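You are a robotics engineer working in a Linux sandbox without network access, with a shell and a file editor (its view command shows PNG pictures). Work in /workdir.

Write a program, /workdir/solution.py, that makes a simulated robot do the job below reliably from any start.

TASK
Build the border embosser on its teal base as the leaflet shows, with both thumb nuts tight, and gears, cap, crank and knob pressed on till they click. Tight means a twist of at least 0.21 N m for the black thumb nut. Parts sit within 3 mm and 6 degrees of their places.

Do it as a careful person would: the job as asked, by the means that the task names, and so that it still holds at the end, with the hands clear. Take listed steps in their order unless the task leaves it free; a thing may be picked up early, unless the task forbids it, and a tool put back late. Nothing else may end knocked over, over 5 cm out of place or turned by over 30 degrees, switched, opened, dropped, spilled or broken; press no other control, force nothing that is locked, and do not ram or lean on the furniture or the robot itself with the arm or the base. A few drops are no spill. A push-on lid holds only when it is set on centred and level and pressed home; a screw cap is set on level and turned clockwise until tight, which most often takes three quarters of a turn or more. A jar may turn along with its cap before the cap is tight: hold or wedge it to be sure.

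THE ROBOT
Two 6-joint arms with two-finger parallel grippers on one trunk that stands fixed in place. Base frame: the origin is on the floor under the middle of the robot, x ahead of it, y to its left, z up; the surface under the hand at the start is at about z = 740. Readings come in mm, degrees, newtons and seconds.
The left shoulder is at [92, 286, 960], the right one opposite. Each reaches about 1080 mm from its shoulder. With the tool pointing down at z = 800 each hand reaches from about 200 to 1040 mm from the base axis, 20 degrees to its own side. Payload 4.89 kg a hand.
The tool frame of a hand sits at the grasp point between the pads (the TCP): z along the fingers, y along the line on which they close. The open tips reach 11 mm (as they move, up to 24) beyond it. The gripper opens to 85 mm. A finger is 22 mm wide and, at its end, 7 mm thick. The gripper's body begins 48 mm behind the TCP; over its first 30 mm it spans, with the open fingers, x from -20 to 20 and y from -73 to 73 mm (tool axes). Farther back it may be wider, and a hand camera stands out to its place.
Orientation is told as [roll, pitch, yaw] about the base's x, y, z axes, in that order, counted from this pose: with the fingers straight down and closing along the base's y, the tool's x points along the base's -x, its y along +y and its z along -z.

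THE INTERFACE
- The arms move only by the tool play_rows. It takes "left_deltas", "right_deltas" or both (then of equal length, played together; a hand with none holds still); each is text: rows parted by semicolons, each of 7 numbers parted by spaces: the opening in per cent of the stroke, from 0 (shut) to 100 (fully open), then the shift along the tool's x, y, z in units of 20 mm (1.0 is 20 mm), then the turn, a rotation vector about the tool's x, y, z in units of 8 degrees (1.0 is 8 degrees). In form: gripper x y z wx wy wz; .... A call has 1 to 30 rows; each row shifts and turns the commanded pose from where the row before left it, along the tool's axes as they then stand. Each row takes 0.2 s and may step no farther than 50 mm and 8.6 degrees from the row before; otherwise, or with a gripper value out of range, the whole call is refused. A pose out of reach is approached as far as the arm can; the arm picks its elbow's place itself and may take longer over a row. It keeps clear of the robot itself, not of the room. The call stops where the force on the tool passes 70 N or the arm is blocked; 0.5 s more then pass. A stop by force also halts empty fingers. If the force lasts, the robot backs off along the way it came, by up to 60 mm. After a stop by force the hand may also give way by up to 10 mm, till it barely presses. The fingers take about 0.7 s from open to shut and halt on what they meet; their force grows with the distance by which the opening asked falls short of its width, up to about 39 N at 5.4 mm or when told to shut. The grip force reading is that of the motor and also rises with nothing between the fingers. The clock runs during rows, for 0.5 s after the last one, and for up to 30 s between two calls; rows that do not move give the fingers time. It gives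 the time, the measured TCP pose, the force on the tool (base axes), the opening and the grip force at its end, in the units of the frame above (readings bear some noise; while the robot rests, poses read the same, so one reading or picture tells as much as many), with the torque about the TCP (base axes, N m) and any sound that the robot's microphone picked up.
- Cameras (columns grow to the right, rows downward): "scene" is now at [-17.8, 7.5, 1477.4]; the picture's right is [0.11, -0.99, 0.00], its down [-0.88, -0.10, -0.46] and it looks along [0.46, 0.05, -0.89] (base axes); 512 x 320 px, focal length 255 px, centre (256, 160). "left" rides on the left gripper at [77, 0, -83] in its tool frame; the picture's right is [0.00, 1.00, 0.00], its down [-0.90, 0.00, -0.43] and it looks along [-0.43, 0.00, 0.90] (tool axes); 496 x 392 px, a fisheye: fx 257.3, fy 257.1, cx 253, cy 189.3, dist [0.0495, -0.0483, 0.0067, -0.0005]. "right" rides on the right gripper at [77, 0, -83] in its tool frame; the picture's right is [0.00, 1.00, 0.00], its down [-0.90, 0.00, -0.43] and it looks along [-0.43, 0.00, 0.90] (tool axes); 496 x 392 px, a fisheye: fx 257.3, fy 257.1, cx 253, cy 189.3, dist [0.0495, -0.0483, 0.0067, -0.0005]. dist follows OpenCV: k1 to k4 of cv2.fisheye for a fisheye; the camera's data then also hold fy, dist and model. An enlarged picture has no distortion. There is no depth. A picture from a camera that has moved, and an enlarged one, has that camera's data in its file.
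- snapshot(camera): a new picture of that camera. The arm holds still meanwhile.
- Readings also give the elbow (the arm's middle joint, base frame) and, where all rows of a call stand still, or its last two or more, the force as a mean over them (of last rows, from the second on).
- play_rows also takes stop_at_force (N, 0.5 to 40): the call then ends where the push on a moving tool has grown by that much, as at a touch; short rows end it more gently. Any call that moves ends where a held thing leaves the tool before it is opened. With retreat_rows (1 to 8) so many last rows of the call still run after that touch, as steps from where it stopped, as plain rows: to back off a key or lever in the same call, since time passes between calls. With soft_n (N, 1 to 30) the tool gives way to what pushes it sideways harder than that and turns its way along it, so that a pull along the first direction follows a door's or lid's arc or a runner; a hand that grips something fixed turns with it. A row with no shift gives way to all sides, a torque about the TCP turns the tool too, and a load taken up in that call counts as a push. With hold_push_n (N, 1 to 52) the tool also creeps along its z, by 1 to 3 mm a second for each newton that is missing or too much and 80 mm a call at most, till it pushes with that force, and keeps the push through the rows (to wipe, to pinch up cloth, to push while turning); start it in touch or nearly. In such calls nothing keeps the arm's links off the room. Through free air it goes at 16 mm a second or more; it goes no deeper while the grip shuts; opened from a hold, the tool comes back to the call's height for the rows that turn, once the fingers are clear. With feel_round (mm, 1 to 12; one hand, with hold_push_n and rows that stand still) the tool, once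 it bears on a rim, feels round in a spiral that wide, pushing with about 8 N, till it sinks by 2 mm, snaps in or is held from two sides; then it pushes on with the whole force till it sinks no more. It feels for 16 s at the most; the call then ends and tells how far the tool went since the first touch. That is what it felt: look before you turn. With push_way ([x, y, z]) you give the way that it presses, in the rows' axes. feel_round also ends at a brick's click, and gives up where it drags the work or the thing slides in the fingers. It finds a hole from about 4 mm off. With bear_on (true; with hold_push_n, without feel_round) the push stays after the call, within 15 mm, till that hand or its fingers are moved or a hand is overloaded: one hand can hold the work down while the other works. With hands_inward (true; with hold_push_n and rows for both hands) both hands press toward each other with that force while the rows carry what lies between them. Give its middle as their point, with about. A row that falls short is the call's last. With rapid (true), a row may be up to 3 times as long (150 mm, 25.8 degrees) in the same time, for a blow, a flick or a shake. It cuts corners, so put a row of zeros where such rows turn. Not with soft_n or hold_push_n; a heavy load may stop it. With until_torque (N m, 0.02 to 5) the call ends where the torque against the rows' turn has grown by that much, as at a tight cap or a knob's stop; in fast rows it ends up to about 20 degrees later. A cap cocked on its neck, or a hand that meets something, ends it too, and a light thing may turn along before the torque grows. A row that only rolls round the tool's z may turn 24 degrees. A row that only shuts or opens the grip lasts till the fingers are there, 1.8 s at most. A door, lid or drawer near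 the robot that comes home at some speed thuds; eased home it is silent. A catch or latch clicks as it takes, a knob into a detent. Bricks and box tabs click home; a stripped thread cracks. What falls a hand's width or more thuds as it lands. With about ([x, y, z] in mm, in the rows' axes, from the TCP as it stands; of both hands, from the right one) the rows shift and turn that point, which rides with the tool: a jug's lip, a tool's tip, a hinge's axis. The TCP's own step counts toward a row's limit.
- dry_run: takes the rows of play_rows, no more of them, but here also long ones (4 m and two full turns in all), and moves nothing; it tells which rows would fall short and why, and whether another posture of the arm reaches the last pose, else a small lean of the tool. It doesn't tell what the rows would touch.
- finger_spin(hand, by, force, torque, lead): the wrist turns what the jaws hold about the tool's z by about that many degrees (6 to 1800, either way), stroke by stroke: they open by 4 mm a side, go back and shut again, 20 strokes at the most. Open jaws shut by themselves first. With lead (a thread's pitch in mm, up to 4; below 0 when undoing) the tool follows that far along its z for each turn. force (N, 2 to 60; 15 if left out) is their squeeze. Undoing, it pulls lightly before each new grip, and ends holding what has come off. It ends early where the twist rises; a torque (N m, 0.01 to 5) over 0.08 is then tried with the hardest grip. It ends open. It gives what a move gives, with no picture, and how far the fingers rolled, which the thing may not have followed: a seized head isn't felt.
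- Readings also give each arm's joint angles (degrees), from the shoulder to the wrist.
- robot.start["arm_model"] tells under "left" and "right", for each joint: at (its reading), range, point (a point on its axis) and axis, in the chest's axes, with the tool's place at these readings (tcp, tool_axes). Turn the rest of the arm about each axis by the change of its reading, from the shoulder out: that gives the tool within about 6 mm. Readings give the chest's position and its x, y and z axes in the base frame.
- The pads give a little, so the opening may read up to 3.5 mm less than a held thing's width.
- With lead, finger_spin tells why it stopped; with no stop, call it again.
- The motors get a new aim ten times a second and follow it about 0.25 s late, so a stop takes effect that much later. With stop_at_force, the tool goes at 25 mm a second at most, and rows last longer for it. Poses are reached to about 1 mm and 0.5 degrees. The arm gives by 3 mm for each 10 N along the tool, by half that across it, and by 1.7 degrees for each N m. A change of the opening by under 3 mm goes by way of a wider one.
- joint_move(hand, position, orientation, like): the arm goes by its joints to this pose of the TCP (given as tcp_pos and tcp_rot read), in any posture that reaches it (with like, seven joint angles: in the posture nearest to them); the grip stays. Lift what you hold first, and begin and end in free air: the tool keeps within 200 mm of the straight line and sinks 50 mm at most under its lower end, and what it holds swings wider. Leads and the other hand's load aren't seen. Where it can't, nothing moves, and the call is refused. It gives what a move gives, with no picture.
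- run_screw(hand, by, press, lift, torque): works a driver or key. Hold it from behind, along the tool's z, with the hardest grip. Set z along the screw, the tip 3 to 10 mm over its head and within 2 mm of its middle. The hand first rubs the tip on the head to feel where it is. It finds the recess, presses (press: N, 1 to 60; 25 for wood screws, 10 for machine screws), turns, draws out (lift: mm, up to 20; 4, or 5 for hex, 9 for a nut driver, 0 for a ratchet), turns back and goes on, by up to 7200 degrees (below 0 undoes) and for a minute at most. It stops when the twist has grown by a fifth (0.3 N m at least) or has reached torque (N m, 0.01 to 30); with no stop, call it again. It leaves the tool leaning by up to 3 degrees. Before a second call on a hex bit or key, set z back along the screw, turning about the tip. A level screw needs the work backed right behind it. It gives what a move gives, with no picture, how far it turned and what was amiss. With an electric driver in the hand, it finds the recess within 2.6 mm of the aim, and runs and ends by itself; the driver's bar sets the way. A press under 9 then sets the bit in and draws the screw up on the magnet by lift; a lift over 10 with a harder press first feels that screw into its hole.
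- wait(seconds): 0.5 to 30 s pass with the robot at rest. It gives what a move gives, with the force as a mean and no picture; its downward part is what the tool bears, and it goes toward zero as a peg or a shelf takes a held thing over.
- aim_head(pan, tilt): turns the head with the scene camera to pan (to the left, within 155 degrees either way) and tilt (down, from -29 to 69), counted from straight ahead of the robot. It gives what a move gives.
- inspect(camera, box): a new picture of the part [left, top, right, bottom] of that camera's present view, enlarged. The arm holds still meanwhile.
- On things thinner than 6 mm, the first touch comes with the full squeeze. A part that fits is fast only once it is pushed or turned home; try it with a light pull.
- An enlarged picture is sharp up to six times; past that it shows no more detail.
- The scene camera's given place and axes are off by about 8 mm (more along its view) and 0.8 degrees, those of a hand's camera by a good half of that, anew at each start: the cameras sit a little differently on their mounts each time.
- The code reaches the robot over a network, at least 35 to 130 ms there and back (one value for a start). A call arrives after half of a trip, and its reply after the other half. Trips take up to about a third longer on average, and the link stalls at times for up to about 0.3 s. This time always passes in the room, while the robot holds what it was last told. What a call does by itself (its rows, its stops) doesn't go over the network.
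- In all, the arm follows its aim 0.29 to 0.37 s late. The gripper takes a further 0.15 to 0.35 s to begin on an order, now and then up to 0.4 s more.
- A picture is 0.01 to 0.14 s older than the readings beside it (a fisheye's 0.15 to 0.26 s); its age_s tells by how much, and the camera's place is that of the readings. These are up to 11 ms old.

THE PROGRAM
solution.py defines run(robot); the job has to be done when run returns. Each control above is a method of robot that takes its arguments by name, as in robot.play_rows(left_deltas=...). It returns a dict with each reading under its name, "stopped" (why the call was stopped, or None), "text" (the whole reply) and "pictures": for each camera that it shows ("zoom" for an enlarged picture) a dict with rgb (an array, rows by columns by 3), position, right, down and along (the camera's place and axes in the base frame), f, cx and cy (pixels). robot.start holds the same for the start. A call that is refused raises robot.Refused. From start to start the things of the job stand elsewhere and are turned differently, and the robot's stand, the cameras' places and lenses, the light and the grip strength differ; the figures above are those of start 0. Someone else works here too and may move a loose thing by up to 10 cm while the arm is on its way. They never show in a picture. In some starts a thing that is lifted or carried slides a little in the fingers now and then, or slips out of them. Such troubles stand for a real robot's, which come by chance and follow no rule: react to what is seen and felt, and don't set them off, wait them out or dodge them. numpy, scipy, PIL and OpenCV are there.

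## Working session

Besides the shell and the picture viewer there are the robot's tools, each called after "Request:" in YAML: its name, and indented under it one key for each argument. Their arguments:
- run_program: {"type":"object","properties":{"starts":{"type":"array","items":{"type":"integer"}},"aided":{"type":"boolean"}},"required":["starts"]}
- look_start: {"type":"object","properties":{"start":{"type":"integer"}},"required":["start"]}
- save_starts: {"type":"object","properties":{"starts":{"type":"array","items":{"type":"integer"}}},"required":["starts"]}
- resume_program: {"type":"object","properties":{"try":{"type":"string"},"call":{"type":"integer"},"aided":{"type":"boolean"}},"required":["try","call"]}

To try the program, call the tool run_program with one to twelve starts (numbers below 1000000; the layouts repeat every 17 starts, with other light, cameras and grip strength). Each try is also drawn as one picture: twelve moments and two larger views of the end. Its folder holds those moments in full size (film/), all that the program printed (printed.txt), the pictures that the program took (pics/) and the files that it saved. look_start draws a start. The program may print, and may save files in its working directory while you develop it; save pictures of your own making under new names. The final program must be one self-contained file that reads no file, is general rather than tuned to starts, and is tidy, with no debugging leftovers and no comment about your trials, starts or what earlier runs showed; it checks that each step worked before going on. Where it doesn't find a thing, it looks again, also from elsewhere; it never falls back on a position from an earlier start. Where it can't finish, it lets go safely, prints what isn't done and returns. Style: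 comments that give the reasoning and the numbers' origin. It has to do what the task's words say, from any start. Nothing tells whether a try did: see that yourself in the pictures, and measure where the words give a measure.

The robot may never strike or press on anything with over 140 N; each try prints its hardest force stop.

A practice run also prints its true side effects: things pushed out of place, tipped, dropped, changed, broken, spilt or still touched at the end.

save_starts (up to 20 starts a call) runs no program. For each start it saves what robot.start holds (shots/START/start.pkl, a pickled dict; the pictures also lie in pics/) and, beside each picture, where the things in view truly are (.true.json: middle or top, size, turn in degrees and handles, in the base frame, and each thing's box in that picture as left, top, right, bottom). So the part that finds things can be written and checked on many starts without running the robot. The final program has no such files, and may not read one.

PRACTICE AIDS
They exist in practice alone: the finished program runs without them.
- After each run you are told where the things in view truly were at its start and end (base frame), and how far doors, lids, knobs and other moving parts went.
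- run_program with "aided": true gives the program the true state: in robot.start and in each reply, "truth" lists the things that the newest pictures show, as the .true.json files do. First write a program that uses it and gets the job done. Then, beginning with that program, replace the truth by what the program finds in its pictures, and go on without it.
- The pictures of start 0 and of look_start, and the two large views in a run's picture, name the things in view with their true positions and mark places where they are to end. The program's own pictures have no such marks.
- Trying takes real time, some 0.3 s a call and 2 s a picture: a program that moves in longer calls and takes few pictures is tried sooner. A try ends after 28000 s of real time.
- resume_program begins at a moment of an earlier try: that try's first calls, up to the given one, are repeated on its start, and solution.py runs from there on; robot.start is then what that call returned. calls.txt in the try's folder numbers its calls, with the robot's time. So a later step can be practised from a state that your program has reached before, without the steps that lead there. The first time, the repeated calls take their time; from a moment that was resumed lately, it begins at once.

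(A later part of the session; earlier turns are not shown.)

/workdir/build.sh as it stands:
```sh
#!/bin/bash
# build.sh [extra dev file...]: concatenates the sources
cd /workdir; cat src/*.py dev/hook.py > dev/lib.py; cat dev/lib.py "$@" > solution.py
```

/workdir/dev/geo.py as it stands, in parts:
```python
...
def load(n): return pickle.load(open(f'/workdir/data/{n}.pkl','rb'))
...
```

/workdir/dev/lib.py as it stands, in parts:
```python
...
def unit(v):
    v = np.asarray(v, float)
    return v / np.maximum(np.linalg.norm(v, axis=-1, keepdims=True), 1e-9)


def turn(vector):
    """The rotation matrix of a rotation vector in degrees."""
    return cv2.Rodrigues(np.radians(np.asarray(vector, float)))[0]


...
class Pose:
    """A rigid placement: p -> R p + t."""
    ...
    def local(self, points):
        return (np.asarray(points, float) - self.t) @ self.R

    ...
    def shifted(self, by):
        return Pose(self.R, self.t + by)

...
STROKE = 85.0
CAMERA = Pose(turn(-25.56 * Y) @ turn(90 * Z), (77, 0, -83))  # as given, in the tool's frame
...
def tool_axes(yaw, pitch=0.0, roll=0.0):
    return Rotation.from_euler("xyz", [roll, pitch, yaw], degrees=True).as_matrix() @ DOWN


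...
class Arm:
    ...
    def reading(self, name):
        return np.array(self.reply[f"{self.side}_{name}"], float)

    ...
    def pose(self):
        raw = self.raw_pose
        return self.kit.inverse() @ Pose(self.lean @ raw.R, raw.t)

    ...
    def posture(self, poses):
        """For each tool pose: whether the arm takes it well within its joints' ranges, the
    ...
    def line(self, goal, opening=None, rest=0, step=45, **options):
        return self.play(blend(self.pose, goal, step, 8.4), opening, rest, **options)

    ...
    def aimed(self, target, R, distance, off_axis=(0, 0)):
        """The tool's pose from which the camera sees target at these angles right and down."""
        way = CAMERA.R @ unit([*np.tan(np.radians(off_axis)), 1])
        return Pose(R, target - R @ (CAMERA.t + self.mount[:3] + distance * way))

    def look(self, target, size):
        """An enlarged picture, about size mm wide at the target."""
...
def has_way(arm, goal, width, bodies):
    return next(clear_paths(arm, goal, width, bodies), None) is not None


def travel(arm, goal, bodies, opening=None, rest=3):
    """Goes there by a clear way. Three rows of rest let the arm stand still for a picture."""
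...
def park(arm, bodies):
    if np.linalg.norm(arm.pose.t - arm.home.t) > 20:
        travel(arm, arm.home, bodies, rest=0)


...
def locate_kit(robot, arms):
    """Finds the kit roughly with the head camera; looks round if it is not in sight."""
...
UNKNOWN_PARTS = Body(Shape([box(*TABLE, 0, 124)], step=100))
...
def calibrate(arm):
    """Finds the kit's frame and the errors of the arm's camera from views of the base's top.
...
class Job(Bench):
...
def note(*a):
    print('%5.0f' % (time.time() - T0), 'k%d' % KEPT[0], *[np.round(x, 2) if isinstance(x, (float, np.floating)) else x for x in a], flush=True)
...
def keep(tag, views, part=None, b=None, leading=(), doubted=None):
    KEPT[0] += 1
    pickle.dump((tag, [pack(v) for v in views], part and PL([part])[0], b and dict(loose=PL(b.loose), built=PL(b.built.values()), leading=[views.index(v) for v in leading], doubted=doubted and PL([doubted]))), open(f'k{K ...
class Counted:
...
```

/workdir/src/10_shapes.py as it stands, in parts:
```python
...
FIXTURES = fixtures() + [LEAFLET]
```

```bash
cd /workdir; cat src/65_seats.py src/80_job.py; cat dev/hook.py dev/sim.py
```

```text
# ---------------------------------------------------------------------------------------------
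# The leaflet
# ---------------------------------------------------------------------------------------------

class Seat:
    """Where a part belongs.

    gates: the heights above that place at which it has to find a hole or a rod, each with the
        kind of part that the rod belongs to if that can stand askew.
    width: of the grip by which it is put there, if that matters.
    slant: the most that the hand may lean then.
    top: for a part that clicks: how wide the fingers are and how high above the part's underside
        they bear, if they have to press it from above.
    """

    def __init__(self, name, kind, place, gates, yaw=0, width=None, slant=0, top=None):
        self.name, self.kind, self.pose = name, kind, Pose(turn(yaw * Z), place)
        self.gates = [gate if isinstance(gate, tuple) else (gate, None) for gate in gates]
        self.entry = self.gates[0][0]
        self.width, self.slant, self.top = width, slant, top

    def ends(self, drop=1.5):
        """A little high: a part drops the last bit by itself if the fingertips land first."""
        return [pose.shifted(drop * Z) for pose in alike(self.kind, self.pose) if pose.tilt < 90]

    def holds(self, part):
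        """Whether the part is seen well, and within about two thirds of the task's tolerances."""
        return part.sharp > 0.55 and np.linalg.norm(part.pose.t - self.pose.t) < 2.2 and part.pose.tilt < 4

    @property
    def grasps(self):
        return [g for g in grasps(self.kind) if g.slant <= self.slant and self.width in (None, g.width)]


# The heights follow from the parts' sizes. Holes and slots in the base are 9 deep; a spacer adds
# 52, the bridge 10, a bush's flange 6, a gear 16 and the crank's hub 25.
BRASS_TOP, BLACK_TOP = 19 + BRASS_ROLLER.shape.height, 19 + BLACK_ROLLER.shape.height
LEFT, RIGHT = SHAFT_Y, -SHAFT_Y
SEATS = [
    Seat("left bush in the base", BUSH, (0, LEFT, 18), [9]),
    Seat("right bush in the base", BUSH, (0, RIGHT, 18), [9]),
    Seat("far guide", GUIDE, (SLOT_X, 0, 18), [9], yaw=90),
    Seat("near guide", GUIDE, (-SLOT_X, 0, 18), [9], yaw=90),
    Seat("brass roller", BRASS_ROLLER, (0, LEFT, 19), [14], slant=60),
    Seat("black roller", BLACK_ROLLER, (0, RIGHT, 19), [14], slant=60),
    Seat("left spacer", SPACER, (0, POST_Y, 27), [POST_TOP - 27]),
    Seat("right spacer", SPACER, (0, -POST_Y, 27), [POST_TOP - 27]),
    Seat("bridge", BRIDGE, (0, 0, 79),
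         [(BRASS_TOP - 79, BRASS_ROLLER), (BLACK_TOP - 79, BLACK_ROLLER), POST_TOP - 79]),
    Seat("left bush in the bridge", BUSH, (0, LEFT, 80), [(BRASS_TOP - 80, BRASS_ROLLER), 9]),
    Seat("right bush in the bridge", BUSH, (0, RIGHT, 80), [(BLACK_TOP - 80, BLACK_ROLLER), 9]),
    Seat("left thumb nut", NUT, (0, POST_Y, 89), [POST_TOP - 89]),
    Seat("right thumb nut", NUT, (0, -POST_Y, 89), [POST_TOP - 89]),
    Seat("orange gear", ORANGE_GEAR, (0, LEFT, 95.5), [BRASS_TOP - 95.5], width=17.6, top=(21, 10)),
    Seat("yellow gear", YELLOW_GEAR, (0, RIGHT, 95.5), [BLACK_TOP - 95.5], width=17.6, top=(21, 10)),
    Seat("cap", CAP, (0, RIGHT, 112.5), [BLACK_TOP - 112.5], top=(0, 12)),
    Seat("crank", CRANK, (0, LEFT, 111), [BRASS_TOP - 111], yaw=-90, width=17.7, top=(0, 25)),
    Seat("knob", KNOB, (0, LEFT - PIN_X, 136), [(16, CRANK)], top=(0, 34.6))]


# ---------------------------------------------------------------------------------------------
# Putting the parts in their places
# ---------------------------------------------------------------------------------------------

THREAD_PITCH = 1.25  # M8
THREAD_START = 7.0  # a nut slips over its post's tip till it is this far above the bridge
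# Tight is 0.21 N m. The wrist's reading is good to about 0.04, so the nuts get a good deal more.
NUT_TWIST = 0.3


class Job(Bench):
    def built_of(self, kind):
        return next(part for part in self.built.values() if part.kind is kind)

    def sight(self, arm, seat, hover):
        """How far off its place each rod stands. A roller leans in its bush till the second bush
        holds it, and the crank turns with its roller."""
        kinds = [kind for _, kind in seat.gates if kind]
        offsets = {None: np.zeros(3)}
        if not kinds:
            return offsets
        # From here the camera looks past the load, nearly straight down on the rods.
        asides = [hover.shifted(hover.R @ (-50, side * 45, 0) + 10 * Z) for side in (1, -1)]
        for goal in sorted(asides, key=lambda pose: np.linalg.norm(pose.t - arm.pose.t)):
            if has_way(arm, goal, arm.width, self.bodies()):
                travel(arm, goal, self.bodies())
                break
        for kind in kinds:
            rod = self.built_of(kind)
            tip = np.array([PIN_X if kind is CRANK else 0, 0, rod.shape.height])
            true = next(s.pose for s in SEATS if s.kind is kind)
            view = arm.look(true(tip) - 15 * Z, 100)
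            others = self.bodies(rod)[1:] + [Part(arm.load.kind, arm.pose @ arm.load.pose)]
            if kind is CRANK:
                turns, stiffness = [a * Z for a in range(-24, 25, 3)], springs((0.5, 0.5, 0.5), (0.4, 0.4, 10))
            else:
                turns = [(a, b, 0) for a in (-1.5, 0, 1.5) for b in (-1.5, 0, 1.5)]
                stiffness = springs((0.3, 0.3, 0.3), (2, 2, 1))
            seen = best_of([fit(Part(kind, true.turned(by, true(8 * Z))), [view], others, stiffness,
                                (1.8, 1.2, 0.8, 0.6), true, 8 * Z) for by in turns])
            offsets[kind] = (seen.pose(tip) - true(tip)) * (1, 1, 0) * (seen.sharp > 0.4)
            note("  sighted", kind.name, offsets[kind], seen.sharp)
            keep("sight", [view], seen, self)
        return offsets

    def choose_end(self, arm, seat):
        """The part's pose in the seat that suits the hand best, as the part now sits in it."""
        grasp, face = held(arm), face_of(arm.grasp.grip)
        hold, meant = (extent(g.contact(face)) for g in (grasp, arm.grasp))
        if hold >= min(0.4 * meant, 9) and grasp.slant <= seat.slant + 8:
            # The hand may have gripped deeper than planned, by its own error of about 1 mm.
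            for drop in (1.5, 3):
                end, cost = best_end(arm, grasp, seat.ends(drop), self.bodies(), seat.entry + 6)
                if np.isfinite(cost):
                    return end.shifted(-drop * Z)
        raise Trouble(f"the {seat.kind.name} has slid too far in the fingers")

    def hover(self, arm, seat):
        """Holds the part above its seat. Gives the tool's pose in the seat, and the offsets."""
        def above(end):
            return (end @ held(arm).tool).shifted((seat.entry + 22) * Z)

        end = self.choose_end(arm, seat)
        offsets = self.sight(arm, seat, above(end))
        for _ in range(3):
            travel(arm, above(end).shifted(offsets[seat.gates[0][1]]), self.bodies())
            if not self.check_load(arm):
                break
            end = self.choose_end(arm, seat)
        return end @ held(arm).tool, offsets

    def wiggle(self, arm, tool, seat, angle):
        """Turns the part about its axis while pushing, till it sinks: teeth find their gaps."""
        top = arm.pose.t[2]
        for way in (1, 1, -1, -1, -1, 1):
            axis = (arm.pose @ arm.load.pose).t
            arm.push(4, [arm.pose.turned(way * angle * k / 4 * Z, axis) for k in range(1, 5)])
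            note("  wiggled", arm.pose.t - tool.t)
            if arm.pose.t[2] < top - 2:
                return

    def lower(self, arm, seat, tool, offsets, attempt):
        """Lowers the part through its gates till it bears. Gives whether it passed them all."""
        def height():
            return arm.pose.t[2] - tool.t[2]

        def down_to(z, step, force):
            # Straight down from where the hand is aimed, giving way to what pushes it sideways.
            at = arm.aimed_at + 0.1 * arm.force * (1, 1, 0)
            stopped = arm.line(Pose(tool.R, (at[0], at[1], tool.t[2] + z)), step=step, stop_at_force=force)
            note("  down", z, arm.pose.t - tool.t, arm.force, stopped and stopped[:60])
            return stopped

        for gate, rod in seat.gates:
            goal = tool.shifted(offsets[rod] + min(gate + 3, height()) * Z)
            if arm.line(goal, step=3, stop_at_force=7) and height() > gate + 3.5:
                return False
            arm.settle(goal, 0.6, (1, 1, 0))
            note("  gate", gate, arm.pose.t - goal.t, arm.force)
            if down_to(gate - 4, 1, 5) and height() > gate - 2.5:
                # A loose rod only leans along with the feeling, so it is first sighted again.
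                if rod and rod is not CRANK and attempt < 2:
                    return False
                stopped = arm.push(8, feel_round=3)
                note("  felt", arm.pose.t - tool.t, stopped)
                if height() > gate - 2.5:
                    return False
        bottom = THREAD_START if seat.kind is NUT else 0
        for _ in range(3):
            if height() < bottom + 12 or not down_to(bottom + 9, 4, 8):
                down_to(bottom - 2.5, 1.2, 6)
            if height() < bottom + 2.5 or arm.clicked:
                break
            if seat.kind is YELLOW_GEAR:
                self.wiggle(arm, tool, seat, 8)
                tool = Pose(arm.pose.R, tool.t)
        return True

    def seated(self, arm, seat):
        """Whether the part in the hand is seen to be down in its seat."""
        self.check_load(arm, pushed=True)
        pose = arm.pose @ arm.load.pose
        off = pose.t - seat.pose.t - (THREAD_START if seat.kind is NUT else 0) * Z
        note("  seated?", off, pose.tilt)
        return (np.linalg.norm(off[:2]) < (12 if seat.kind is KNOB else 3.5) and abs(off[2]) < 3.5
                and min(pose.tilt, 180 - pose.tilt) < 8)

    def insert(self, arm, seat):
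        for attempt in range(4):
            tool, offsets = self.hover(arm, seat)
            arm.clicked = False
            self.lower(arm, seat, tool, offsets, attempt)
            if arm.clicked and seat.top or self.seated(arm, seat):
                return
            self.lift_out(arm, seat)
        raise Trouble(f"the {seat.name} does not go in")

    def lift_out(self, arm, seat):
        rise = seat.pose.t[2] + seat.entry + 22 - (arm.pose @ arm.load.pose).t[2]
        arm.line(arm.pose.shifted(max(rise, 10) * Z), step=5, rest=3)

    def press(self, arm, seat):
        """Presses harder and harder, and gives whether the part has clicked. The pads hold about
        20 N by friction; if that is too little, the fingertips press on the part's top."""
        place = (arm.pose @ arm.load.pose).t
        for force in (9, 13, 17):
            if not arm.clicked:
                arm.push(force)
                note("  pressed", force, arm.clicked)
        if arm.clicked:
            return True
        width, height = seat.top
        self.let_go(arm)
        tool = Pose(tool_axes(tool_yaw(arm.pose)), place + (height - 0.5 + tip_depth(width)) * Z)
        arm.line(tool.shifted(7 * Z), step=6)
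        arm.set_fingers(width)
        arm.line(tool.shifted(-5 * Z), step=1, stop_at_force=5)
        for force in (15, 25, 35):
            if not arm.clicked:
                arm.push(force)
                note("  pressed on top", force, arm.clicked)
        return arm.clicked

    def spin(self, arm, by, **options):
        reply = arm.call("finger_spin", hand=arm.side, by=by, lead=np.sign(by) * THREAD_PITCH, **options)
        arm.opening = arm.width
        note("  spun", arm.pose.t, extra(reply))
        return reply["text"]

    def tighten(self, arm):
        """Runs the nut down, and gives whether it is tight on the bridge: that takes six turns
        from the thread's start, while a cocked nut jams at once."""
        arm.push(4)
        arm.load, top = None, arm.pose.t[2]
        for _ in range(4):
            if "rose to the torque" in self.spin(arm, 1800, torque=NUT_TWIST):
                return top - arm.pose.t[2] > THREAD_START / 2
        return False

    def straighten_crank(self, arm, seat):
        """With the knob in the hand, turns the crank back to where the leaflet shows it."""
        off = (arm.pose @ arm.load.pose).t - seat.pose.t
        note("  crank off", off)
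        if abs(off[0]) > 1:
            arm.line(arm.pose.shifted(-off * (1, 1, 0)), step=1, rest=1, stop_at_force=8)

    def fit_over_seat(self, seat, views, up_to):
        """The part as it best fits the pictures anywhere up to this far above its seat."""
        others, stiffness = self.bodies(*self.loose)[1:], springs((0.5, 0.5, 3), (1.5, 1.5, 5))
        seen = best_of([fit(Part(seat.kind, seat.pose.shifted(z * Z)), views, others, stiffness)
                        for z in spread(0, up_to, 3)])
        note("  in seat", seen.pose.t - seat.pose.t, seen.pose.tilt, seen.sharp, seen.coloured, seen.score)
        keep("seat", views, seen, self)
        return seen

    def see_in_seat(self, arm, seat):
        """Whether the part is seen in its seat; if not at once, then from two more sides."""
        part = Part(seat.kind, seat.pose)
        size = 2 * part.shape.reach + 40
        views = [arm.look(part.centre, size)]
        if seat.holds(self.fit_over_seat(seat, views, 9)):
            return True
        views += view_pair(arm, part.centre, size, 240, tool_yaw(arm.pose), self.bodies() + [part])
        return seat.holds(self.fit_over_seat(seat, views, 9))

    def find_fallen(self, seat):
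        """A part that was dropped may have fallen into its seat, onto its rod or on top of what
        is built, where loose parts are not looked for. Gives it, if so."""
        kind, top = seat.kind, Part(seat.kind, seat.pose.shifted(seat.entry * Z))
        size = 2 * kind.shape.reach + seat.entry + 30
        views = self.views_of(top.centre - 8 * Z, size, 260, self.bodies() + [top])
        found = [self.fit_over_seat(seat, views, seat.entry)]
        # Nothing can sink below its seat.
        found = [p for p in found if p.pose.t[2] > seat.pose.t[2] - 2.2 and convincing(p, 0.55)]
        missing = sum(p.kind is kind for p in self.loose) < self.needed[kind]
        if missing and kind is not BRIDGE and not any(p.sharp > 0.8 for p in found):
            wide = self.views_of(seat.pose.t * Z + 10 * Z, 220, 330, self.bodies() + [UNKNOWN_PARTS])
            for group in filter(None, (views, wide)):
                found += search_aloft(kind, group, self.bodies())
            keep("aloft", views + wide, found and best_of(found) or None, self)
            found = [p for p in found if convincing(judge(p, views + wide, self.bodies()[1:]))]
        note("fallen", [(p.centre, round(p.pose.tilt), round(p.sharp, 2), round(p.score)) for p in sorted(found, key=lambda p: -p.score * p.sharp)[:2]])
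        if not found:
            return None
        part = max(found, key=lambda p: p.score * p.sharp)
        self.loose = [p for p in self.loose if not p.overlaps(part)]
        return part

    def retrieve(self, seat, part):
        """Lifts a fallen part off what is built. Gives the arm, if it holds it fit for the seat."""
        self.loose.append(part)
        plan = self.plan_for(seat, [part])
        note("retrieve", plan and (plan.direct, plan.cost))
        if not plan:
            return self.nudge(part)
        self.grip(plan)
        self.take_out(plan.arm, seat)
        if plan.direct:
            return plan.arm
        self.put_aside(plan.arm)
        return None

    def grip_again(self, arm, seat, tool, load):
        """Grips a part where it was let go."""
        travel(arm, backed(tool, HOVER), self.bodies() + [Part(seat.kind, tool @ load.pose)],
               opening=arm.grasp.width + 2 * RELEASE_PLAY)
        arm.line(tool, step=3, stop_at_force=4)
        arm.set_fingers(0)
        arm.load = load

    def take_out(self, arm, seat):
        off = (arm.pose @ arm.load.pose).t - seat.pose.t
        threaded = seat.kind is NUT and np.linalg.norm(off[:2]) < 4 and off[2] < THREAD_START + 2
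        for _ in range(2 if threaded else 0):
            self.spin(arm, -1400)
            # Undoing ends with the fingers shut once the nut has come off.
            if width_fits(arm, arm.grasp):
                break
        arm.set_fingers(0)
        self.lift_out(arm, seat)
        self.check_load(arm, pushed=True)

    def is_fast(self, arm):
        """Whether the part stands a light pull. A roller has about 1 mm of end play."""
        tool = arm.pose
        fast = arm.line(tool.shifted(5 * Z), step=0.5, stop_at_force=3) and arm.force[2] < -1.5
        note("  pulled", arm.pose.t - tool.t, arm.force, fast)
        if fast:
            arm.line(tool, rest=1)
        return fast

    def build(self, seat, again):
        fallen = again and self.find_fallen(seat)
        if fallen and seat.holds(fallen) and not seat.top and seat.kind is not NUT:
            return
        arm = fallen and self.retrieve(seat, fallen) or self.fetch(seat)
        for _ in range(3):
            self.insert(arm, seat)
            tool, load = arm.pose, arm.load
            tight = seat.kind is NUT and self.tighten(arm)
            if seat.top and self.press(arm, seat) and seat.kind is KNOB and arm.load:
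                self.straighten_crank(arm, seat)
            if arm.load:
                self.let_go(arm)
            self.withdraw(arm)
            # A click, or a nut's twist after its full way down, proves more than a picture.
            if tight or seat.top and arm.clicked:
                return
            seen = seat.kind is not NUT and self.see_in_seat(arm, seat)
            if seen and not seat.top:
                return
            self.grip_again(arm, seat, tool, load)
            # The click may have gone unheard.
            if seen and self.is_fast(arm):
                self.let_go(arm)
                self.withdraw(arm)
                return
            self.take_out(arm, seat)
        raise Trouble(f"the {seat.name} does not stay in")

    def free_hands(self):
        """Lays down what a hand still holds. Gives the places where the hands were at work."""
        spots = []
        for arm in self.arms:
            if np.linalg.norm(arm.pose.t - arm.home.t) < 20:
                continue
            spots.append(arm.pose.t)
            if arm.load and width_fits(arm, arm.grasp):
                try:
                    self.put_aside(arm)
                except Trouble as trouble:
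                    print(f"It is set down where it is: {trouble}")
                    part = Part(arm.load.kind, arm.pose @ arm.load.pose)
                    self.set_down(arm, arm.pose.shifted((ground(part.centre) - part.lowest + 2) * Z))
            else:
                arm.load = None
                if gaps_along(arm, [arm.pose], STROKE, self.bodies())[0] < 25:
                    arm.set_fingers(min(arm.width + 2 * RELEASE_PLAY, STROKE))
                    self.withdraw(arm)
        return spots

    def see_through(self, seat):
        """Tries a step till it works. A part that two full searches have not found is gone."""
        searches = 0
        for attempt in range(7):
            try:
                for spot in self.free_hands() if attempt else []:
                    self.look_round(spot)
                return self.build(seat, attempt > 0)
            except Trouble as trouble:
                print(f"{seat.name}: {trouble}")
                searches += isinstance(trouble, NotFound)
                if searches == 2:
                    break
        raise Trouble(f"the {seat.name} could not be put in")

    def work(self):
        self.get_bearings()
        for seat in SEATS:
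            save_state(self, SEATS.index(seat))
            for arm in self.arms:
                arm.misses.clear()
            self.see_through(seat)
            self.built[seat] = Part(seat.kind, seat.pose)
        save_state(self, 18)

    def leave(self):
        self.free_hands()
        for arm in self.arms:
            park(arm, self.bodies())


def run(robot):
    job = Job(robot)
    for step in (job.work, job.leave):
        try:
            step()
        except Trouble as trouble:
            print(f"Stopped: {trouble}.")
    missing = [seat.name for seat in SEATS if seat not in job.built]
    print(f"Not done: {', '.join(missing)}." if missing else "The embosser is built.")

import pickle, time
np.set_printoptions(suppress=True, precision=2, linewidth=220)
T0 = time.time()
def note(*a):
    print('%5.0f' % (time.time() - T0), 'k%d' % KEPT[0], *[np.round(x, 2) if isinstance(x, (float, np.floating)) else x for x in a], flush=True)
def pack(v):
    return dict(rgb=cv2.imencode('.png', v.rgb)[1], pic={k: x for k, x in v.picture.items() if k != 'rgb'}, R=v.pose.R, t=v.pose.t, gain=v.gain, side=v.side,
                raw=(v.raw.R, v.raw.t), tool=(v.blockers[0].pose.R, v.blockers[0].pose.t), width=getattr(v, 'width', 85.0))
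def unpack(d):
    pic = dict(d['pic'], rgb=cv2.imdecode(d['rgb'], 1))
    v = View(pic, Pose(d['R'], d['t']), d.get('gain', 1.0), finger_bodies(Pose(*d['tool']), d['width'])); v.picture = pic; v.side = d['side']; v.raw = Pose(*d['raw']); v.width = d['width']
    return v
KEPT = [0]
def PL(L): return [(KINDS.index(p.kind), p.pose.R, p.pose.t, p.sharp, p.coloured, p.score) for p in L]
def LP(L):
    out = []
    for i, R, t, *r in L:
        out.append(Part(KINDS[i], Pose(R, t)))
        if r: out[-1].sharp, out[-1].coloured, out[-1].score = r
    return out
def keep(tag, views, part=None, b=None, leading=(), doubted=None):
    KEPT[0] += 1
    pickle.dump((tag, [pack(v) for v in views], part and PL([part])[0], b and dict(loose=PL(b.loose), built=PL(b.built.values()), leading=[views.index(v) for v in leading], doubted=doubted and PL([doubted]))), open(f'k{KEPT[0]:03d}_{tag}.pkl', 'wb'))
class Counted:
    def __init__(s, robot, n=0): s.r, s.n, s.start, s.Refused = robot, n, robot.start, robot.Refused
    def __getattr__(s, k):
        f = getattr(s.r, k)
        def g(**a):
            s.n += 1; return f(**a)
        return g
def save_state(b, k):
    pickle.dump(dict(k=k, n=b.robot.n, start={x: b.robot.start[x] for x in ('arm_model', 'chest position')}, loose=PL(b.loose), built=PL(b.built.values()),
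        arms=[(a.kit.R, a.kit.t, a.lean, a.mount, a.bias, a.gain, a.opening) for a in b.arms]), open(f'state{k}.pkl', 'wb'))
    note('=== step', k, SEATS[k].name if k < len(SEATS) else 'end', 'after call', b.robot.n)
def load_state(robot, path):
    S = pickle.load(open(path, 'rb')); r = Counted(robot, S['n']); r.start = dict(robot.start, **S['start']); b = Job(r)
    b.loose, b.built = LP(S['loose']), dict(zip(SEATS, LP(S['built'])))
    for a, s in zip(b.arms, S["arms"]): R, t, a.lean, a.mount, a.bias, a.gain, a.opening = s; a.kit = Pose(R, t)
    return b, S['k']
def extra(reply):
    return ' | '.join(l for l in reply['text'].split('\n') if not l.startswith(('left_', 'right_', 'clock', 'chest', 'head pan')))
"""offline helpers: a job from a saved state, with arms placed by hand"""
from k import *
class Fake:
    Refused=KeyError
def job_at(run,k):
    n=int(run.split('start')[1]); r=Fake(); r.start=pickle.load(open(f'/workdir/shots/{n%17}/start.pkl','rb'))
    b,_=load_state(r,f'/workdir/runs/{run}/state{k}.pkl')
    for a in b.arms: put(a,a.home)
    return b
def put(arm,pose,width=85):
    raw=arm.kit@pose; R=arm.lean.T@raw.R
    arm.reply=dict(arm.reply); arm.reply[arm.side+'_tcp_pos']=raw.t; arm.reply[arm.side+'_tcp_rot']=Rotation.from_matrix(R@DOWN).as_euler('xyz',degrees=True); arm.reply[arm.side+'_width']=width
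```

```bash
cd /workdir; cat dev/t57.py; grep -n "=== step\|plan\|blocked\|nudge\|did not" runs/024_start113/printed.txt | cut -c1-220 | head -50; ls runs/024_start113 | head -20; ls runs/024_start113/film
```

```text
from sim import *
b=job_at('024_start113',3); L,R=b.arms
def report(arm,pose,w=40):
    ok,roll,pts,rad=arm.balls([pose],w); out=[]
    for k,body in enumerate(b.bodies()):
        d=body.shape.distance(body.pose.local(pts[0][:25]))-rad[:25]; out.append((round(d.min()),int(d.argmin()),getattr(getattr(body,'kind',0),'name',k),body.centre.round()))
    out.sort(key=lambda o:o[0]); print('  roll',roll.round(),'own',arm.reachable([pose])[2].round(),out[:3]); return pts[0]
for i,off in ((21,[10.44,3.76,-28.07]),(25,[13.44,1.15,-12.49]),(33,[2.9,-2.25,-3.94])):
    tag,vs,p=kept('024_start113',i); hov=vs[0].blockers[0].pose; tool=backed(hov,-HOVER); print(i,tool.t,'axis',tool.axis,'x',tool.R[:,0])
    report(L,hov); pts=report(L,tool); report(L,Pose(tool.R,tool(off)))
print(pts[[9,10,13,17,18,19,20,21,22,24]].round())
4:  341 k1 === step 0 left bush in the base after call 96
6:  370 k2 plan right True 20.8 0 9.5 5 2.35
18:  421 k7 === step 1 right bush in the base after call 127
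20:  435 k8 plan left True 20.8 0 9.5 5 2.52
32:  492 k13 === step 2 far guide after call 158
34:  514 k14 plan left True 29.8 0 19.64 5 0.92
45:  555 k19 === step 3 near guide after call 185
47:  587 k20 plan left False 29.8 60 8.39 5 7.48
49:  604 k21   short [ 10.44   3.76 -28.07] stopped in row 14 (left hand): the arm was blocked (forearm on something outside); the commanded pose is now the measured one
50:near guide: the fingers did not get down to the guide
55:  667 k24 plan left False 29.8 60 21.82 5 8.47
57:  683 k25   short [ 13.44   1.15 -12.49] stopped in row 6 (left hand): the arm was blocked (forearm on something outside); the commanded pose is now the measured one
58:near guide: the fingers did not get down to the guide
63:  749 k28 plan left False 29.8 60 21.82 5 10.44
65:  763 k29   short [ 13.14   1.9  -10.48] stopped in row 8 (left hand): the arm was blocked (forearm on something outside); the commanded pose is now the measured one
66:near guide: the fingers did not get down to the guide
71:  816 k32 plan left False 29.8 60 21.82 5 12.46
73:  827 k33   short [ 2.9  -2.25 -3.94] stopped in row 5 (left hand): the arm was blocked (forearm on something outside); the commanded pose is now the measured one
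74:near guide: the fingers did not get down to the guide
79:  897 k36 nudge guide [-227.46 -226.83   24.34] [ -0. -66.   0.] [-217.36 -193.81   29.38] 155.0 3.05
80:  923 k36   nudged [  0.29 -66.67  -0.85] [0.1 0.5 0.3]
calls.txt
film
film.png
k001_update.pkl
k002_update.pkl
k003_hover.pkl
k004_hand.pkl
k005_hand.pkl
k006_hand.pkl
k007_seat.pkl
k008_update.pkl
k009_hover.pkl
k010_hand.pkl
k011_hand.pkl
k012_hand.pkl
k013_seat.pkl
k014_update.pkl
k015_hover.pkl
k016_hand.pkl
k017_hand.pkl
00_0s.png
01_39s.png
02_62s.png
03_100s.png
04_177s.png
05_248s.png
06_310s.png
07_447s.png
08_645s.png
09_846s.png
10_949s.png
11_1102s.png
```

```bash
cd /workdir; cat src/00_head.py src/15_kinds.py; sed -n 28,45p src/70_bench.py
```

```text
"""Builds the border embosser on its teal base, in the order of its leaflet.

All lengths are mm, all angles degrees. Unless told otherwise, places are in the kit's frame:
its origin lies on the table under the middle of the base's two round holes, x points along the
base's yellow arrow, z up. Each arm finds this frame with its own camera, so that the errors
of its readings and of its camera's mount drop out.
"""
import itertools
from collections import Counter
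from functools import cache, cached_property

import cv2
import numpy as np
from scipy import ndimage
from scipy.optimize import least_squares
from scipy.spatial.transform import Rotation

X, Y, Z = np.eye(3)


class Trouble(Exception):
    """A step did not work out."""


class NotFound(Trouble):
    """A part is nowhere to be seen."""


def unit(v):
    v = np.asarray(v, float)
    return v / np.maximum(np.linalg.norm(v, axis=-1, keepdims=True), 1e-9)


def turn(vector):
    """The rotation matrix of a rotation vector in degrees."""
    return cv2.Rodrigues(np.radians(np.asarray(vector, float)))[0]


def turn_vector(R):
    return np.degrees(Rotation.from_matrix(R).as_rotvec())


def angle_between(a, b):
    return np.degrees(np.arccos(np.clip(np.sum(unit(a) * unit(b), -1), -1, 1)))


def heading(v):
    return np.degrees(np.arctan2(v[1], v[0]))


def wrap(angle, period=360):
    return (angle + period / 2) % period - period / 2


def spread(lo, hi, step):
    return np.linspace(lo, hi, 1 + int(np.ceil((hi - lo) / step)))


class Pose:
    """A rigid placement: p -> R p + t."""

    def __init__(self, R=None, t=(0, 0, 0)):
        self.R = np.eye(3) if R is None else np.asarray(R, float)
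        self.t = np.asarray(t, float)

    def __matmul__(self, other):
        return Pose(self.R @ other.R, self.R @ other.t + self.t)

    def __call__(self, points):
        return np.asarray(points, float) @ self.R.T + self.t

    def local(self, points):
        return (np.asarray(points, float) - self.t) @ self.R

    def inverse(self):
        return Pose(self.R.T, -self.t @ self.R)

    def shifted(self, by):
        return Pose(self.R, self.t + by)

    def turned(self, vector, about):
        R = turn(vector)
        return Pose(R @ self.R, about + R @ (self.t - about))

    @property
    def axis(self):
        return self.R[:, 2]

    @property
    def tilt(self):
        return angle_between(self.axis, Z)

    @property
    def yaw(self):
        return heading(self.R[:, 0])


class Kind:
    """A sort of part. Its origin is the middle of its underside as it sits in the embosser.

    rests: the tilts from upright (about y, or a rotation vector) in which it lies on a level,
        in the order in which they are preferred for laying it down.
    leans: further tilts that it may have against an edge or on another part.
    grips: where the pads can hold it: the axis along which they close (None if it is round
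        there), its width, and two corners of the area midway between the faces that they meet.
    period: the turn about z after which it looks the same; 0 if it is round.
    """

    def __init__(self, name, shape, rests, leans, grips, period=0, reversible=False):
        self.name, self.shape, self.grips = name, shape, grips
        self.period, self.reversible = period, reversible
        self.rests, self.leans = ([turn(a if np.ndim(a) else a * Y) for a in tilts]
                                  for tilts in (rests, leans))
        self.colour = next((c for c in shape.colours if c != "steel"), "steel")
        areas = np.where(shape.round, np.pi * shape.r ** 2, 4 * shape.half[:, :2].prod(1))
        self.balance = np.average(shape.mid, 0, areas * shape.half[:, 2])

    @cached_property
    def orientations(self):
        """Each rest and lean at enough turns about the vertical that no edge is 3 mm off."""
        found = []
        for R in self.rests + self.leans:
            sweep = self.shape.reach * (1 if self.period else np.hypot(*R[:2, 2]))
            span = 180 if self.reversible or self.period == 180 and abs(R[2, 2]) > 0.99 else 360
            steps = max(1, round(np.radians(span) * min(sweep, max(32, 0.6 * sweep)) / 5.5))
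            found += [turn(span * k / steps * Z) @ R for k in range(steps)]
        return found


def round_grip(width, z0, z1):
    return None, width, (0, 0, z0), (0, 0, z1)


def end_grip(length, half):
    return Z, length, (-half, -half, length / 2), (half, half, length / 2)


def roller(name, colour, length):
    shape = Shape([cone(0, 13, 3.87), cone(13, 58, 15.55, colour=colour), cone(58, length, 3.87)],
                  [(0.7, 3.8), (13.7, 15.3), (57.6, 15.3), (58, 3.87), (length - 1.1, 3.8)], "steel")
    return Kind(name, shape, (90, 0), (78, 103),
                [round_grip(7.7, 59, length - 1), round_grip(31.1, 14, 57)])


def gear(colour):
    # The solid reaches to the teeth's tips; the rings follow their roots, the hub and the bore.
    shape = Shape([cone(1.5, 8.5, 17.6, outline=False), cone(0, 10, 14.2, outline=False),
                   cone(10, 16, 8.82)],
                  [(0, 14.2), (10, 14.2), (10, 8.9), (15.9, 8.85), (15.7, 4.2), (0, 5.3)], colour)
    return Kind(f"{colour} gear", shape, (0, 90, 147, 180), (18, 36, 60, 165),
                [round_grip(17.6, 10, 16), round_grip(34.6, 2, 8), end_grip(16, 6)])


BUSH = Kind("bush", Shape(
    [cone(0, 9, 5.85), cone(9, 15, 10.42)],
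    [(0, 4.3), (0.3, 5.6), (9, 5.85), (9.3, 10.4), (15.05, 10.2), (15.05, 5.43)], "bronze"),
    (0, 63, 90, 180), (20, 42, 120, 155),
    [round_grip(20.8, 9, 15), round_grip(11.7, 1, 9), end_grip(15, 3.5)])
GUIDE = Kind("guide", Shape(
    [box(-14.87, 14.87, -5.9, 5.9, 0, 16), box(-14.87, -1.23, -5.9, 5.9, 16, 48.6),
     box(1.23, 14.87, -5.9, 5.9, 16, 48.6)], (), "white"),
    (0, 90 * X, 90, 180), (76 * X, 104 * X),
    [(Y, 11.9, (-14, 0, 1), (14, 0, 48)), (X, 29.8, (0, -5, 1), (0, 5, 48)),
     (Z, 48.6, (-14, -5, 24.3), (14, 5, 24.3))], 180)
BRASS_ROLLER = roller("brass roller", "brass", 111)
BLACK_ROLLER = roller("black roller", "black", 102)
SPACER = Kind("spacer", Shape(
    [cone(0, 52, 8.85)], [(0, 8.72), (0, 5.41), (52, 8.72), (52, 5.41)], "steel"),
    (0, 90), (70, 110), [round_grip(17.7, 1, 51), end_grip(52, 6)], reversible=True)
BRIDGE = Kind("bridge", Shape(
    [box(-19, 19, -86, 86, 0, 10)],
    [(10, r, 0, side * y) for r, y in ((6.17, SHAFT_Y), (4.54, POST_Y)) for side in (1, -1)], "teal"),
    (0,), (), [(X, 38, (0, -14, 0.5), (0, 14, 8))], 360)
NUT = Kind("thumb nut", Shape(
    [cone(0, 6, 7.9), cone(6, 18.2, 14.2)],
    [(0, 7.8), (0, 5.3), (6, 7.9), (6.7, 14.1), (17.6, 14), (18.25, 4.25)], "black"),
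    (0, 44, 90, 180), (20, 68, 120, 158), [round_grip(28.3, 6.5, 17.8), end_grip(18.2, 5)])
ORANGE_GEAR, YELLOW_GEAR = gear("orange"), gear("yellow")
CAP = Kind("cap", Shape(
    [cone(0, 10.8, 7.93), cone(10.8, 12, 7.9, 6.8, outline=False)],
    [(0, 7.87), (0, 4.6), (10.7, 7.95)], "black"),
    (0, 90, 180), (35, 65, 130), [round_grip(15.8, 0.5, 11), end_grip(12, 4.5)])
PIN_X = 52.0
CRANK = Kind("crank", Shape(
    [cone(0, 25, 8.87), box(7, 58.5, -5.92, 5.92, 18.3, 25), cone(25, 41, 2.95, x=PIN_X)],
    [(0, 8.87), (0, 5.3), (25, 8.87), (25, 2.95, PIN_X, 0), (40.6, 2.7, PIN_X, 0)], "steel"),
    (20, 0, turn_vector(turn(3 * Y) @ turn(90 * X)), turn_vector(turn(3 * Y) @ turn(-90 * X)), 162),
    (8, 33), [round_grip(17.7, 1, 24), (Y, 11.9, (12, 0, 18.5), (56, 0, 24.5)), end_grip(25, 6),
              (X, 67.4, (24.8, -5, 18.5), (24.8, 5, 24.5))], 360)
KNOB = Kind("knob", Shape(
    [cone(0, 18, 8.9), cone(18, 22.5, 8.9, 10.3), cone(22.5, 29, 10.3, 10.95),
     cone(29, 32.3, 10.9, 10, outline=False), cone(32.3, 34.6, 10, 6.8, outline=False)],
    [(0, 8.85), (0, 4)], "red", bulge=(29.3, 5.6, 5.35)),
    (0, 86, 180), (25, 60, 110), [round_grip(21.9, 25, 31), round_grip(17.8, 1, 17), end_grip(34.6, 5)])
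KINDS = [BUSH, GUIDE, BRASS_ROLLER, BLACK_ROLLER, SPACER, BRIDGE, NUT, ORANGE_GEAR, YELLOW_GEAR,
         CAP, CRANK, KNOB]


        return sorted(self.arms, key=lambda arm: -arm.sign * spot[1])

    def use(self, arm):
        park(arm.other, self.bodies())

    def update(self, views, leading, doubted=None):
        """Brings the list of loose parts into line with new pictures."""
        known, guesses = [], []
        for part in self.loose:
            others = self.bodies(part)
            if part is doubted or any(share_in_sight(v, part, others[1:]) > 0.7 for v in leading):
                refit = fit_loose(part, views, others)
                (known if convincing(refit, 0.7) and part is not doubted else guesses).append(refit)
            else:
                known.append(part)
        found = known + find_parts(self.needed, leading, views, known + list(self.built.values()), guesses)
        # The base's holes and marks can pass for parts, so only a missing part can be there.
        missing = self.needed - Counter(p.kind for p in found if not within(p.centre, BASE))
```

```bash
cd /workdir; export OMP_NUM_THREADS=1; cd dev; python t57.py; cd ..; grep -n "blocked" runs/024_start113/calls.txt | cut -c1-400 | head; python -c "
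import pickle;s=pickle.load(open('shots/11/start.pkl','rb'));print(s['arm_model']['left'])"; cat shots/11/pics/*scene.true.json | head -c 3000
```

```text
21 [-207.79 -210.29   32.6 ] axis [-0.63 -0.59 -0.5 ] x [-0.37 -0.34  0.87]
  roll [82.] own [33.] [(36, 24, 12, array([  0., -70.,  64.])), (61, 18, 4, array([ 0., 70., 64.])), (82, 22, 'guide', array([33.,  0., 42.]))]
  roll [93.] own [21.] [(8, 17, 4, array([ 0., 70., 64.])), (27, 22, 12, array([  0., -70.,  64.])), (65, 20, 'spacer', array([-194.,    6.,   26.]))]
  roll [90.] own [33.] [(37, 17, 4, array([ 0., 70., 64.])), (41, 22, 12, array([  0., -70.,  64.])), (89, 24, 2, array([-6.,  0., 19.]))]
25 [-211.37 -207.42   45.12] axis [-0.64 -0.59 -0.49] x [-0.36 -0.34  0.87]
  roll [81.] own [33.] [(48, 24, 12, array([  0., -70.,  64.])), (73, 18, 4, array([ 0., 70., 64.])), (93, 22, 'guide', array([33.,  0., 42.]))]
  roll [93.] own [17.] [(20, 17, 4, array([ 0., 70., 64.])), (37, 22, 12, array([  0., -70.,  64.])), (75, 20, 'spacer', array([-194.,    6.,   26.]))]
  roll [92.] own [25.] [(38, 17, 4, array([ 0., 70., 64.])), (51, 22, 12, array([  0., -70.,  64.])), (94, 20, 'spacer', array([-194.,    6.,   26.]))]
33 [-209.53 -210.86   46.73] axis [-0.63 -0.6  -0.49] x [-0.36 -0.33  0.87]
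  roll [82.] own [33.] [(47, 24, 12, array([  0., -70.,  64.])), (72, 18, 4, array([ 0., 70., 64.])), (93, 22, 'guide', array([33.,  0., 42.]))]
  roll [94.] own [19.] [(18, 17, 4, array([ 0., 70., 64.])), (37, 22, 12, array([  0., -70.,  64.])), (75, 20, 'spacer', array([-194.,    6.,   26.]))]
  roll [93.] own [23.] [(22, 17, 4, array([ 0., 70., 64.])), (39, 22, 12, array([  0., -70.,  64.])), (80, 20, 'spacer', array([-194.,    6.,   26.]))]
[[-257.  157.  497.]
 [-159.  243.  497.]
 [-102.  179.  352.]
 [ -27.   93.  160.]
 [ -72.   53.  160.]
 [-122.    9.  160.]
 [-135.   24.  158.]
 [ -89.  -29.  163.]
 [ -56.  -66.  166.]
 [ -82.  -90.  146.]]
{'at': [21.58, 13.49, 0.0, 86.68, 100.17, 89.99, 21.6], 'range': [[-170.0, 170.0], [-95.0, 112.0], [0.0, 0.0], [2.0, 164.0], [-66.0, 273.0], [-170.0, 170.0], [-175.0, 175.0]], 'point': [[60.0, 420.0, 0.0], [9.2, 291.7, 0.0], [9.2, 291.7, 0.0], [149.6, 377.0, 413.3], [508.4, 235.1, 344.1], [461.7, 117.0, 344.1], [554.7, 80.2, 244.1]], 'axis': [[0.0, 0.0, -1.0], [0.3678, 0.9299, 0.0], [0.0, 0.0, 0.0], [0.3678, 0.9299, 0.0], [-0.3678, -0.9299, 0.0], [0.9299, -0.3678, 0.0001], [0.0, 0.0002, 1.0]], 'slides': [False, False, False, False, False, False, False], 'tcp': [554.7, 80.2, 102.1], 'tool_axes': [[-1.0, -0.0004, 0.0], [-0.0004, 1.0, -0.0002], [0.0, -0.0002, -1.0]]}
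{"time_s": 0.0, "things": [{"name": "bronze bush", "centre": [426.0, 48.0, 758.0], "size": [21.0, 20.0, 15.0], "yaw": -59.0, "tilt": 0, "foot_top_z": [751.0, 766.0]}, {"name": "bronze bush", "centre": [511.0, -201.0, 749.0], "size": [21.0, 20.0, 15.0], "yaw": -78.0, "tilt": 73, "foot_top_z": [733.0, 765.0]}, {"name": "bronze bush", "centre": [450.0, 92.0, 758.0], "size": [21.0, 20.0, 15.0], "yaw": -104.0, "tilt": 0, "foot_top_z": [751.0, 766.0]}, {"name": "bronze bush", "centre": [348.0, -289.0, 758.0], "size": [21.0, 20.0, 15.0], "yaw": 109.0, "tilt": 0, "foot_top_z": [751.0, 766.0], "box": [308, 152, 315, 158]}, {"name": "brass pattern roller", "centre": [285.0, 245.0, 806.0], "size": [31.0, 31.0, 111.0], "yaw": -136.0, "tilt": 0, "foot_top_z": [751.0, 862.0], "box": [140, 188, 159, 205]}, {"name": "black pressure roller", "centre": [334.0, -401.0, 791.0], "size": [31.0, 31.0, 102.0], "yaw": -132.0, "tilt": 0, "foot_top_z": [740.0, 842.0], "box": [338, 140, 352, 158]}, {"name": "white strip guide", "centre": [316.0, 99.0, 775.0], "size": [30.0, 12.0, 49.0], "yaw": 42.0, "tilt": 0, "foot_top_z": [751.0, 800.0], "box": [193, 175, 206, 188]}, {"name": "spacer tube", "centre": [233.0, -64.0, 766.0], "size": [18.0, 17.0, 52.0], "yaw": 24.0, "tilt": 0, "foot_top_z": [740.0, 792.0], "box": [252, 192, 257, 203]}, {"name": "white strip guide", "centre": [200.0, -297.0, 764.0], "size": [30.0, 12.0, 49.0], "yaw": -47.0, "tilt": 0, "foot_top_z": [740.0, 789.0], "box": [323, 186, 333, 201]}, {"name": "spacer tube", "centre": [206.0, -146.0, 749.0], "size": [18.0, 17.0, 52.0], "yaw": 95.0, "tilt": 90, "foot_top_z": [740.0, 757.0], "box": [276, 194, 287, 211]}, {"name": "teal bridge plate", "centre": [297.0, -70.0, 764.0], "size": [172.0, 38.0, 10.0], "yaw": -90.0, "tilt": 0, "foot_top_z":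 [759.0, 769.0], "box": [226, 169, 279, 190]}, {"name": "black thumb nut", "centre": [360.0, 272.0, 749.0], "size": [28.0, 28.0, 18.0], "yaw": -103.0, "tilt": 0, "foot_top_z": [740.0, 758.0], "box": [143, 178, 153, 187]}, {"name": "black thumb nut", "centre": [400.0, -242.0, 760.0], "size": [28.0, 28.0, 18.0], "yaw": -54.0, "tilt": 0, "foot_top_z": [751.0, 769.0], "box": [290, 141, 299, 149]}, {"name": "orange gear", "centre": [427.0, -364.0, 759.0], "size": [35.0, 35.0, 16.0], "yaw": -146.0, "tilt": 0, "foot_top_z": [751.0, 767.0], "box": [319, 130, 329, 139]}, {"name": "yellow gear", "centre": [236.0, 101.0, 756.0], "size": [35.0, 35.0, 16.0], "yaw": 178.0, "tilt": 38, "foot_top_z": [739.0, 774.0], "box": [197, 202, 208, 213]}, {"name": "black spindle cap", "centre": [203.0, -107.0, 746.0], "size": [16.0, 16.0, 12.0], "yaw": 106.0, "tilt": 180, "foot_top_z": [740.0, 752.0]}]}
```

View /workdir/runs/024_start113/film.png

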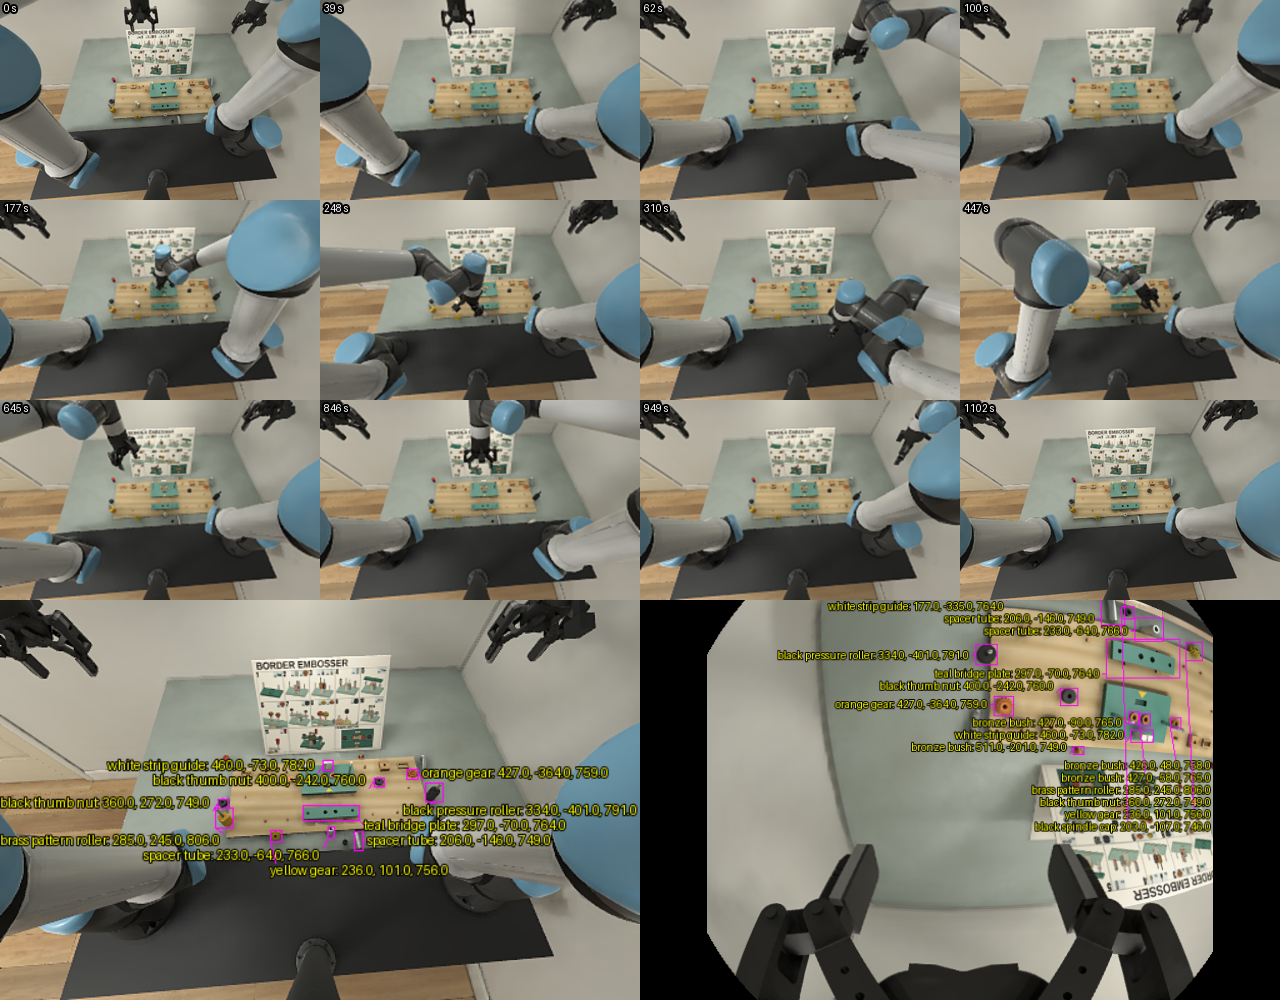

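```bash
cd /workdir; sed -n 150,202p src/10_shapes.py; cat > dev/x1.py <<'EOF'

import traceback
def run(robot):
    try:
        robot = Counted(robot)
        b = Job(robot); L, R = b.arms
        locate_kit(robot, b.arms)
        bodies = FIXTURES + [UNKNOWN_PARTS]
        park(R, bodies); calibrate(L); R.kit = L.kit
        park(L, bodies)
        z = unit([-0.64, -0.59, -0.49]); x = unit([-0.36, -0.34, 0.87]); y = unit(np.cross(z, x)); x = np.cross(y, z)
        tool = Pose(np.column_stack([x, y, z]), (-211.37, -207.42, 45.12))
        target = np.array([0, 70, 110.])
        done = False
        for yaw in (-90, 90, 0, 180):
            for lean in (55, 45, 35):
                for d in (330, 280):
                    Rr = turn(15 * Z) @ turn(lean * X) @ tool_axes(yaw)
                    g = R.aimed(target, Rr, d)
                    if not done and g(CAMERA.t)[2] < 260 and has_way(R, g, STROKE, bodies):
                        note('view', yaw, lean, d, g.t, g(CAMERA.t)); done = True; view_pose = g
        travel(L, tool.shifted(60 * Z - 10 * z), FIXTURES, opening=40)
        if done:
            try: travel(R, view_pose, bodies)
            except Trouble as t: print(t)
        for up in (40, 25, 15, 8, 0):
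            s = L.line(tool.shifted(up * Z - 10 * z), step=3, rest=3)
            ok, roll, pts, rad = L.posture([L.pose])
            note(up, L.pose.t - tool.shifted(up * Z - 10 * z).t, s, L.reading('joint angles'), L.kit.local(L.reading('elbow')), pts[0][[10, 17, 19, 22]])
            v = R.look(target, 200); cv2.imwrite(f'side{up}.png', v.rgb[..., ::-1]); keep('side', [v])
            if s: break
        L.line(L.pose.shifted(60 * Z))
    except Exception:
        print(traceback.format_exc())
    print(' ' * 2500)
EOF
./build.sh dev/x1.py
```

```text
SHAFT_Y, POST_Y, SLOT_X = 16.0, 70.0, 33.0
POST_TOP = 101.0

# The flat marks on the base's top by which the cameras are calibrated.
BASE_MARKS = joined(
    [outline_samples(rectangle(*BASE, BASE_TOP), 9),
     outline_samples([(-57, -12.1, BASE_TOP), (-57, 12.1, BASE_TOP), (-42.8, 0, BASE_TOP)], 4)]
    + [ring_samples(0, side * SHAFT_Y, BASE_TOP, 6.2, 2) for side in (1, -1)]
    + [outline_samples(rectangle(x - 6.37, x + 6.37, -15.37, 15.37, BASE_TOP), 4)
       for x in (SLOT_X, -SLOT_X)])


class Body:
    """A shape at a place."""

    def __init__(self, shape, pose=None):
        self.shape, self.pose = shape, pose or Pose()

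    @property
    def centre(self):
        return self.pose(self.shape.centre)

    def hides(self, eye, points, shrink=0.4):
        return self.shape.hides(self.pose.local(eye), self.pose.local(points), shrink)


def fixtures():
    """The table, the board with its pegs and holders, and the base with its posts."""
    on = BOARD_TOP
    bodies = [Body(Shape([box(*TABLE, -30, 0)], step=4)),
              Body(Shape([box(*BOARD, 0, on)], step=3)),
              Body(Shape([box(*BASE, on, BASE_TOP)], step=3))]
    small = [box(-151, -131, -271, -263.5, on, 31)]
    for side in (1, -1):
        small += [cone(BASE_TOP, POST_TOP, 4, y=side * POST_Y),
                  cone(on, 27, 3.4, x=35.2, y=side * 135.4),
                  cone(on, 18.5, 3.4, x=-141.2, y=side * 135.4),
                  cone(on, 18, 3.4, x=-141.2, y=side * 208.7 - 5.7),
                  cone(on, 19, 3, x=-53, y=side * 271.5),
                  box(19.2, 51.2, side * 203.3 - 16, side * 203.3 + 16, on, 27),
                  box(24.6, 45.8, side * 271.5 - 20, side * 271.5 + 20, on, 19),
                  box(-155, -105, side * 43.8 - 5, side * 43.8 + 5, on, 19)]
    for s in small:
        rings = [(z, s["r0"], *s["lo"][:2]) for z in (s["lo"][2], s["hi"][2])] if s["round"] else []
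        bodies.append(Body(Shape([s], rings)))
    return bodies


# The leaflet leans back by 31 degrees; its stand fills the room behind it.
LEAFLET = Body(Shape([box(0, 160, -215, 215, 0, 311)], step=4), Pose(turn(31 * Y), (121, 0, 0)))
FIXTURES = fixtures() + [LEAFLET]
```

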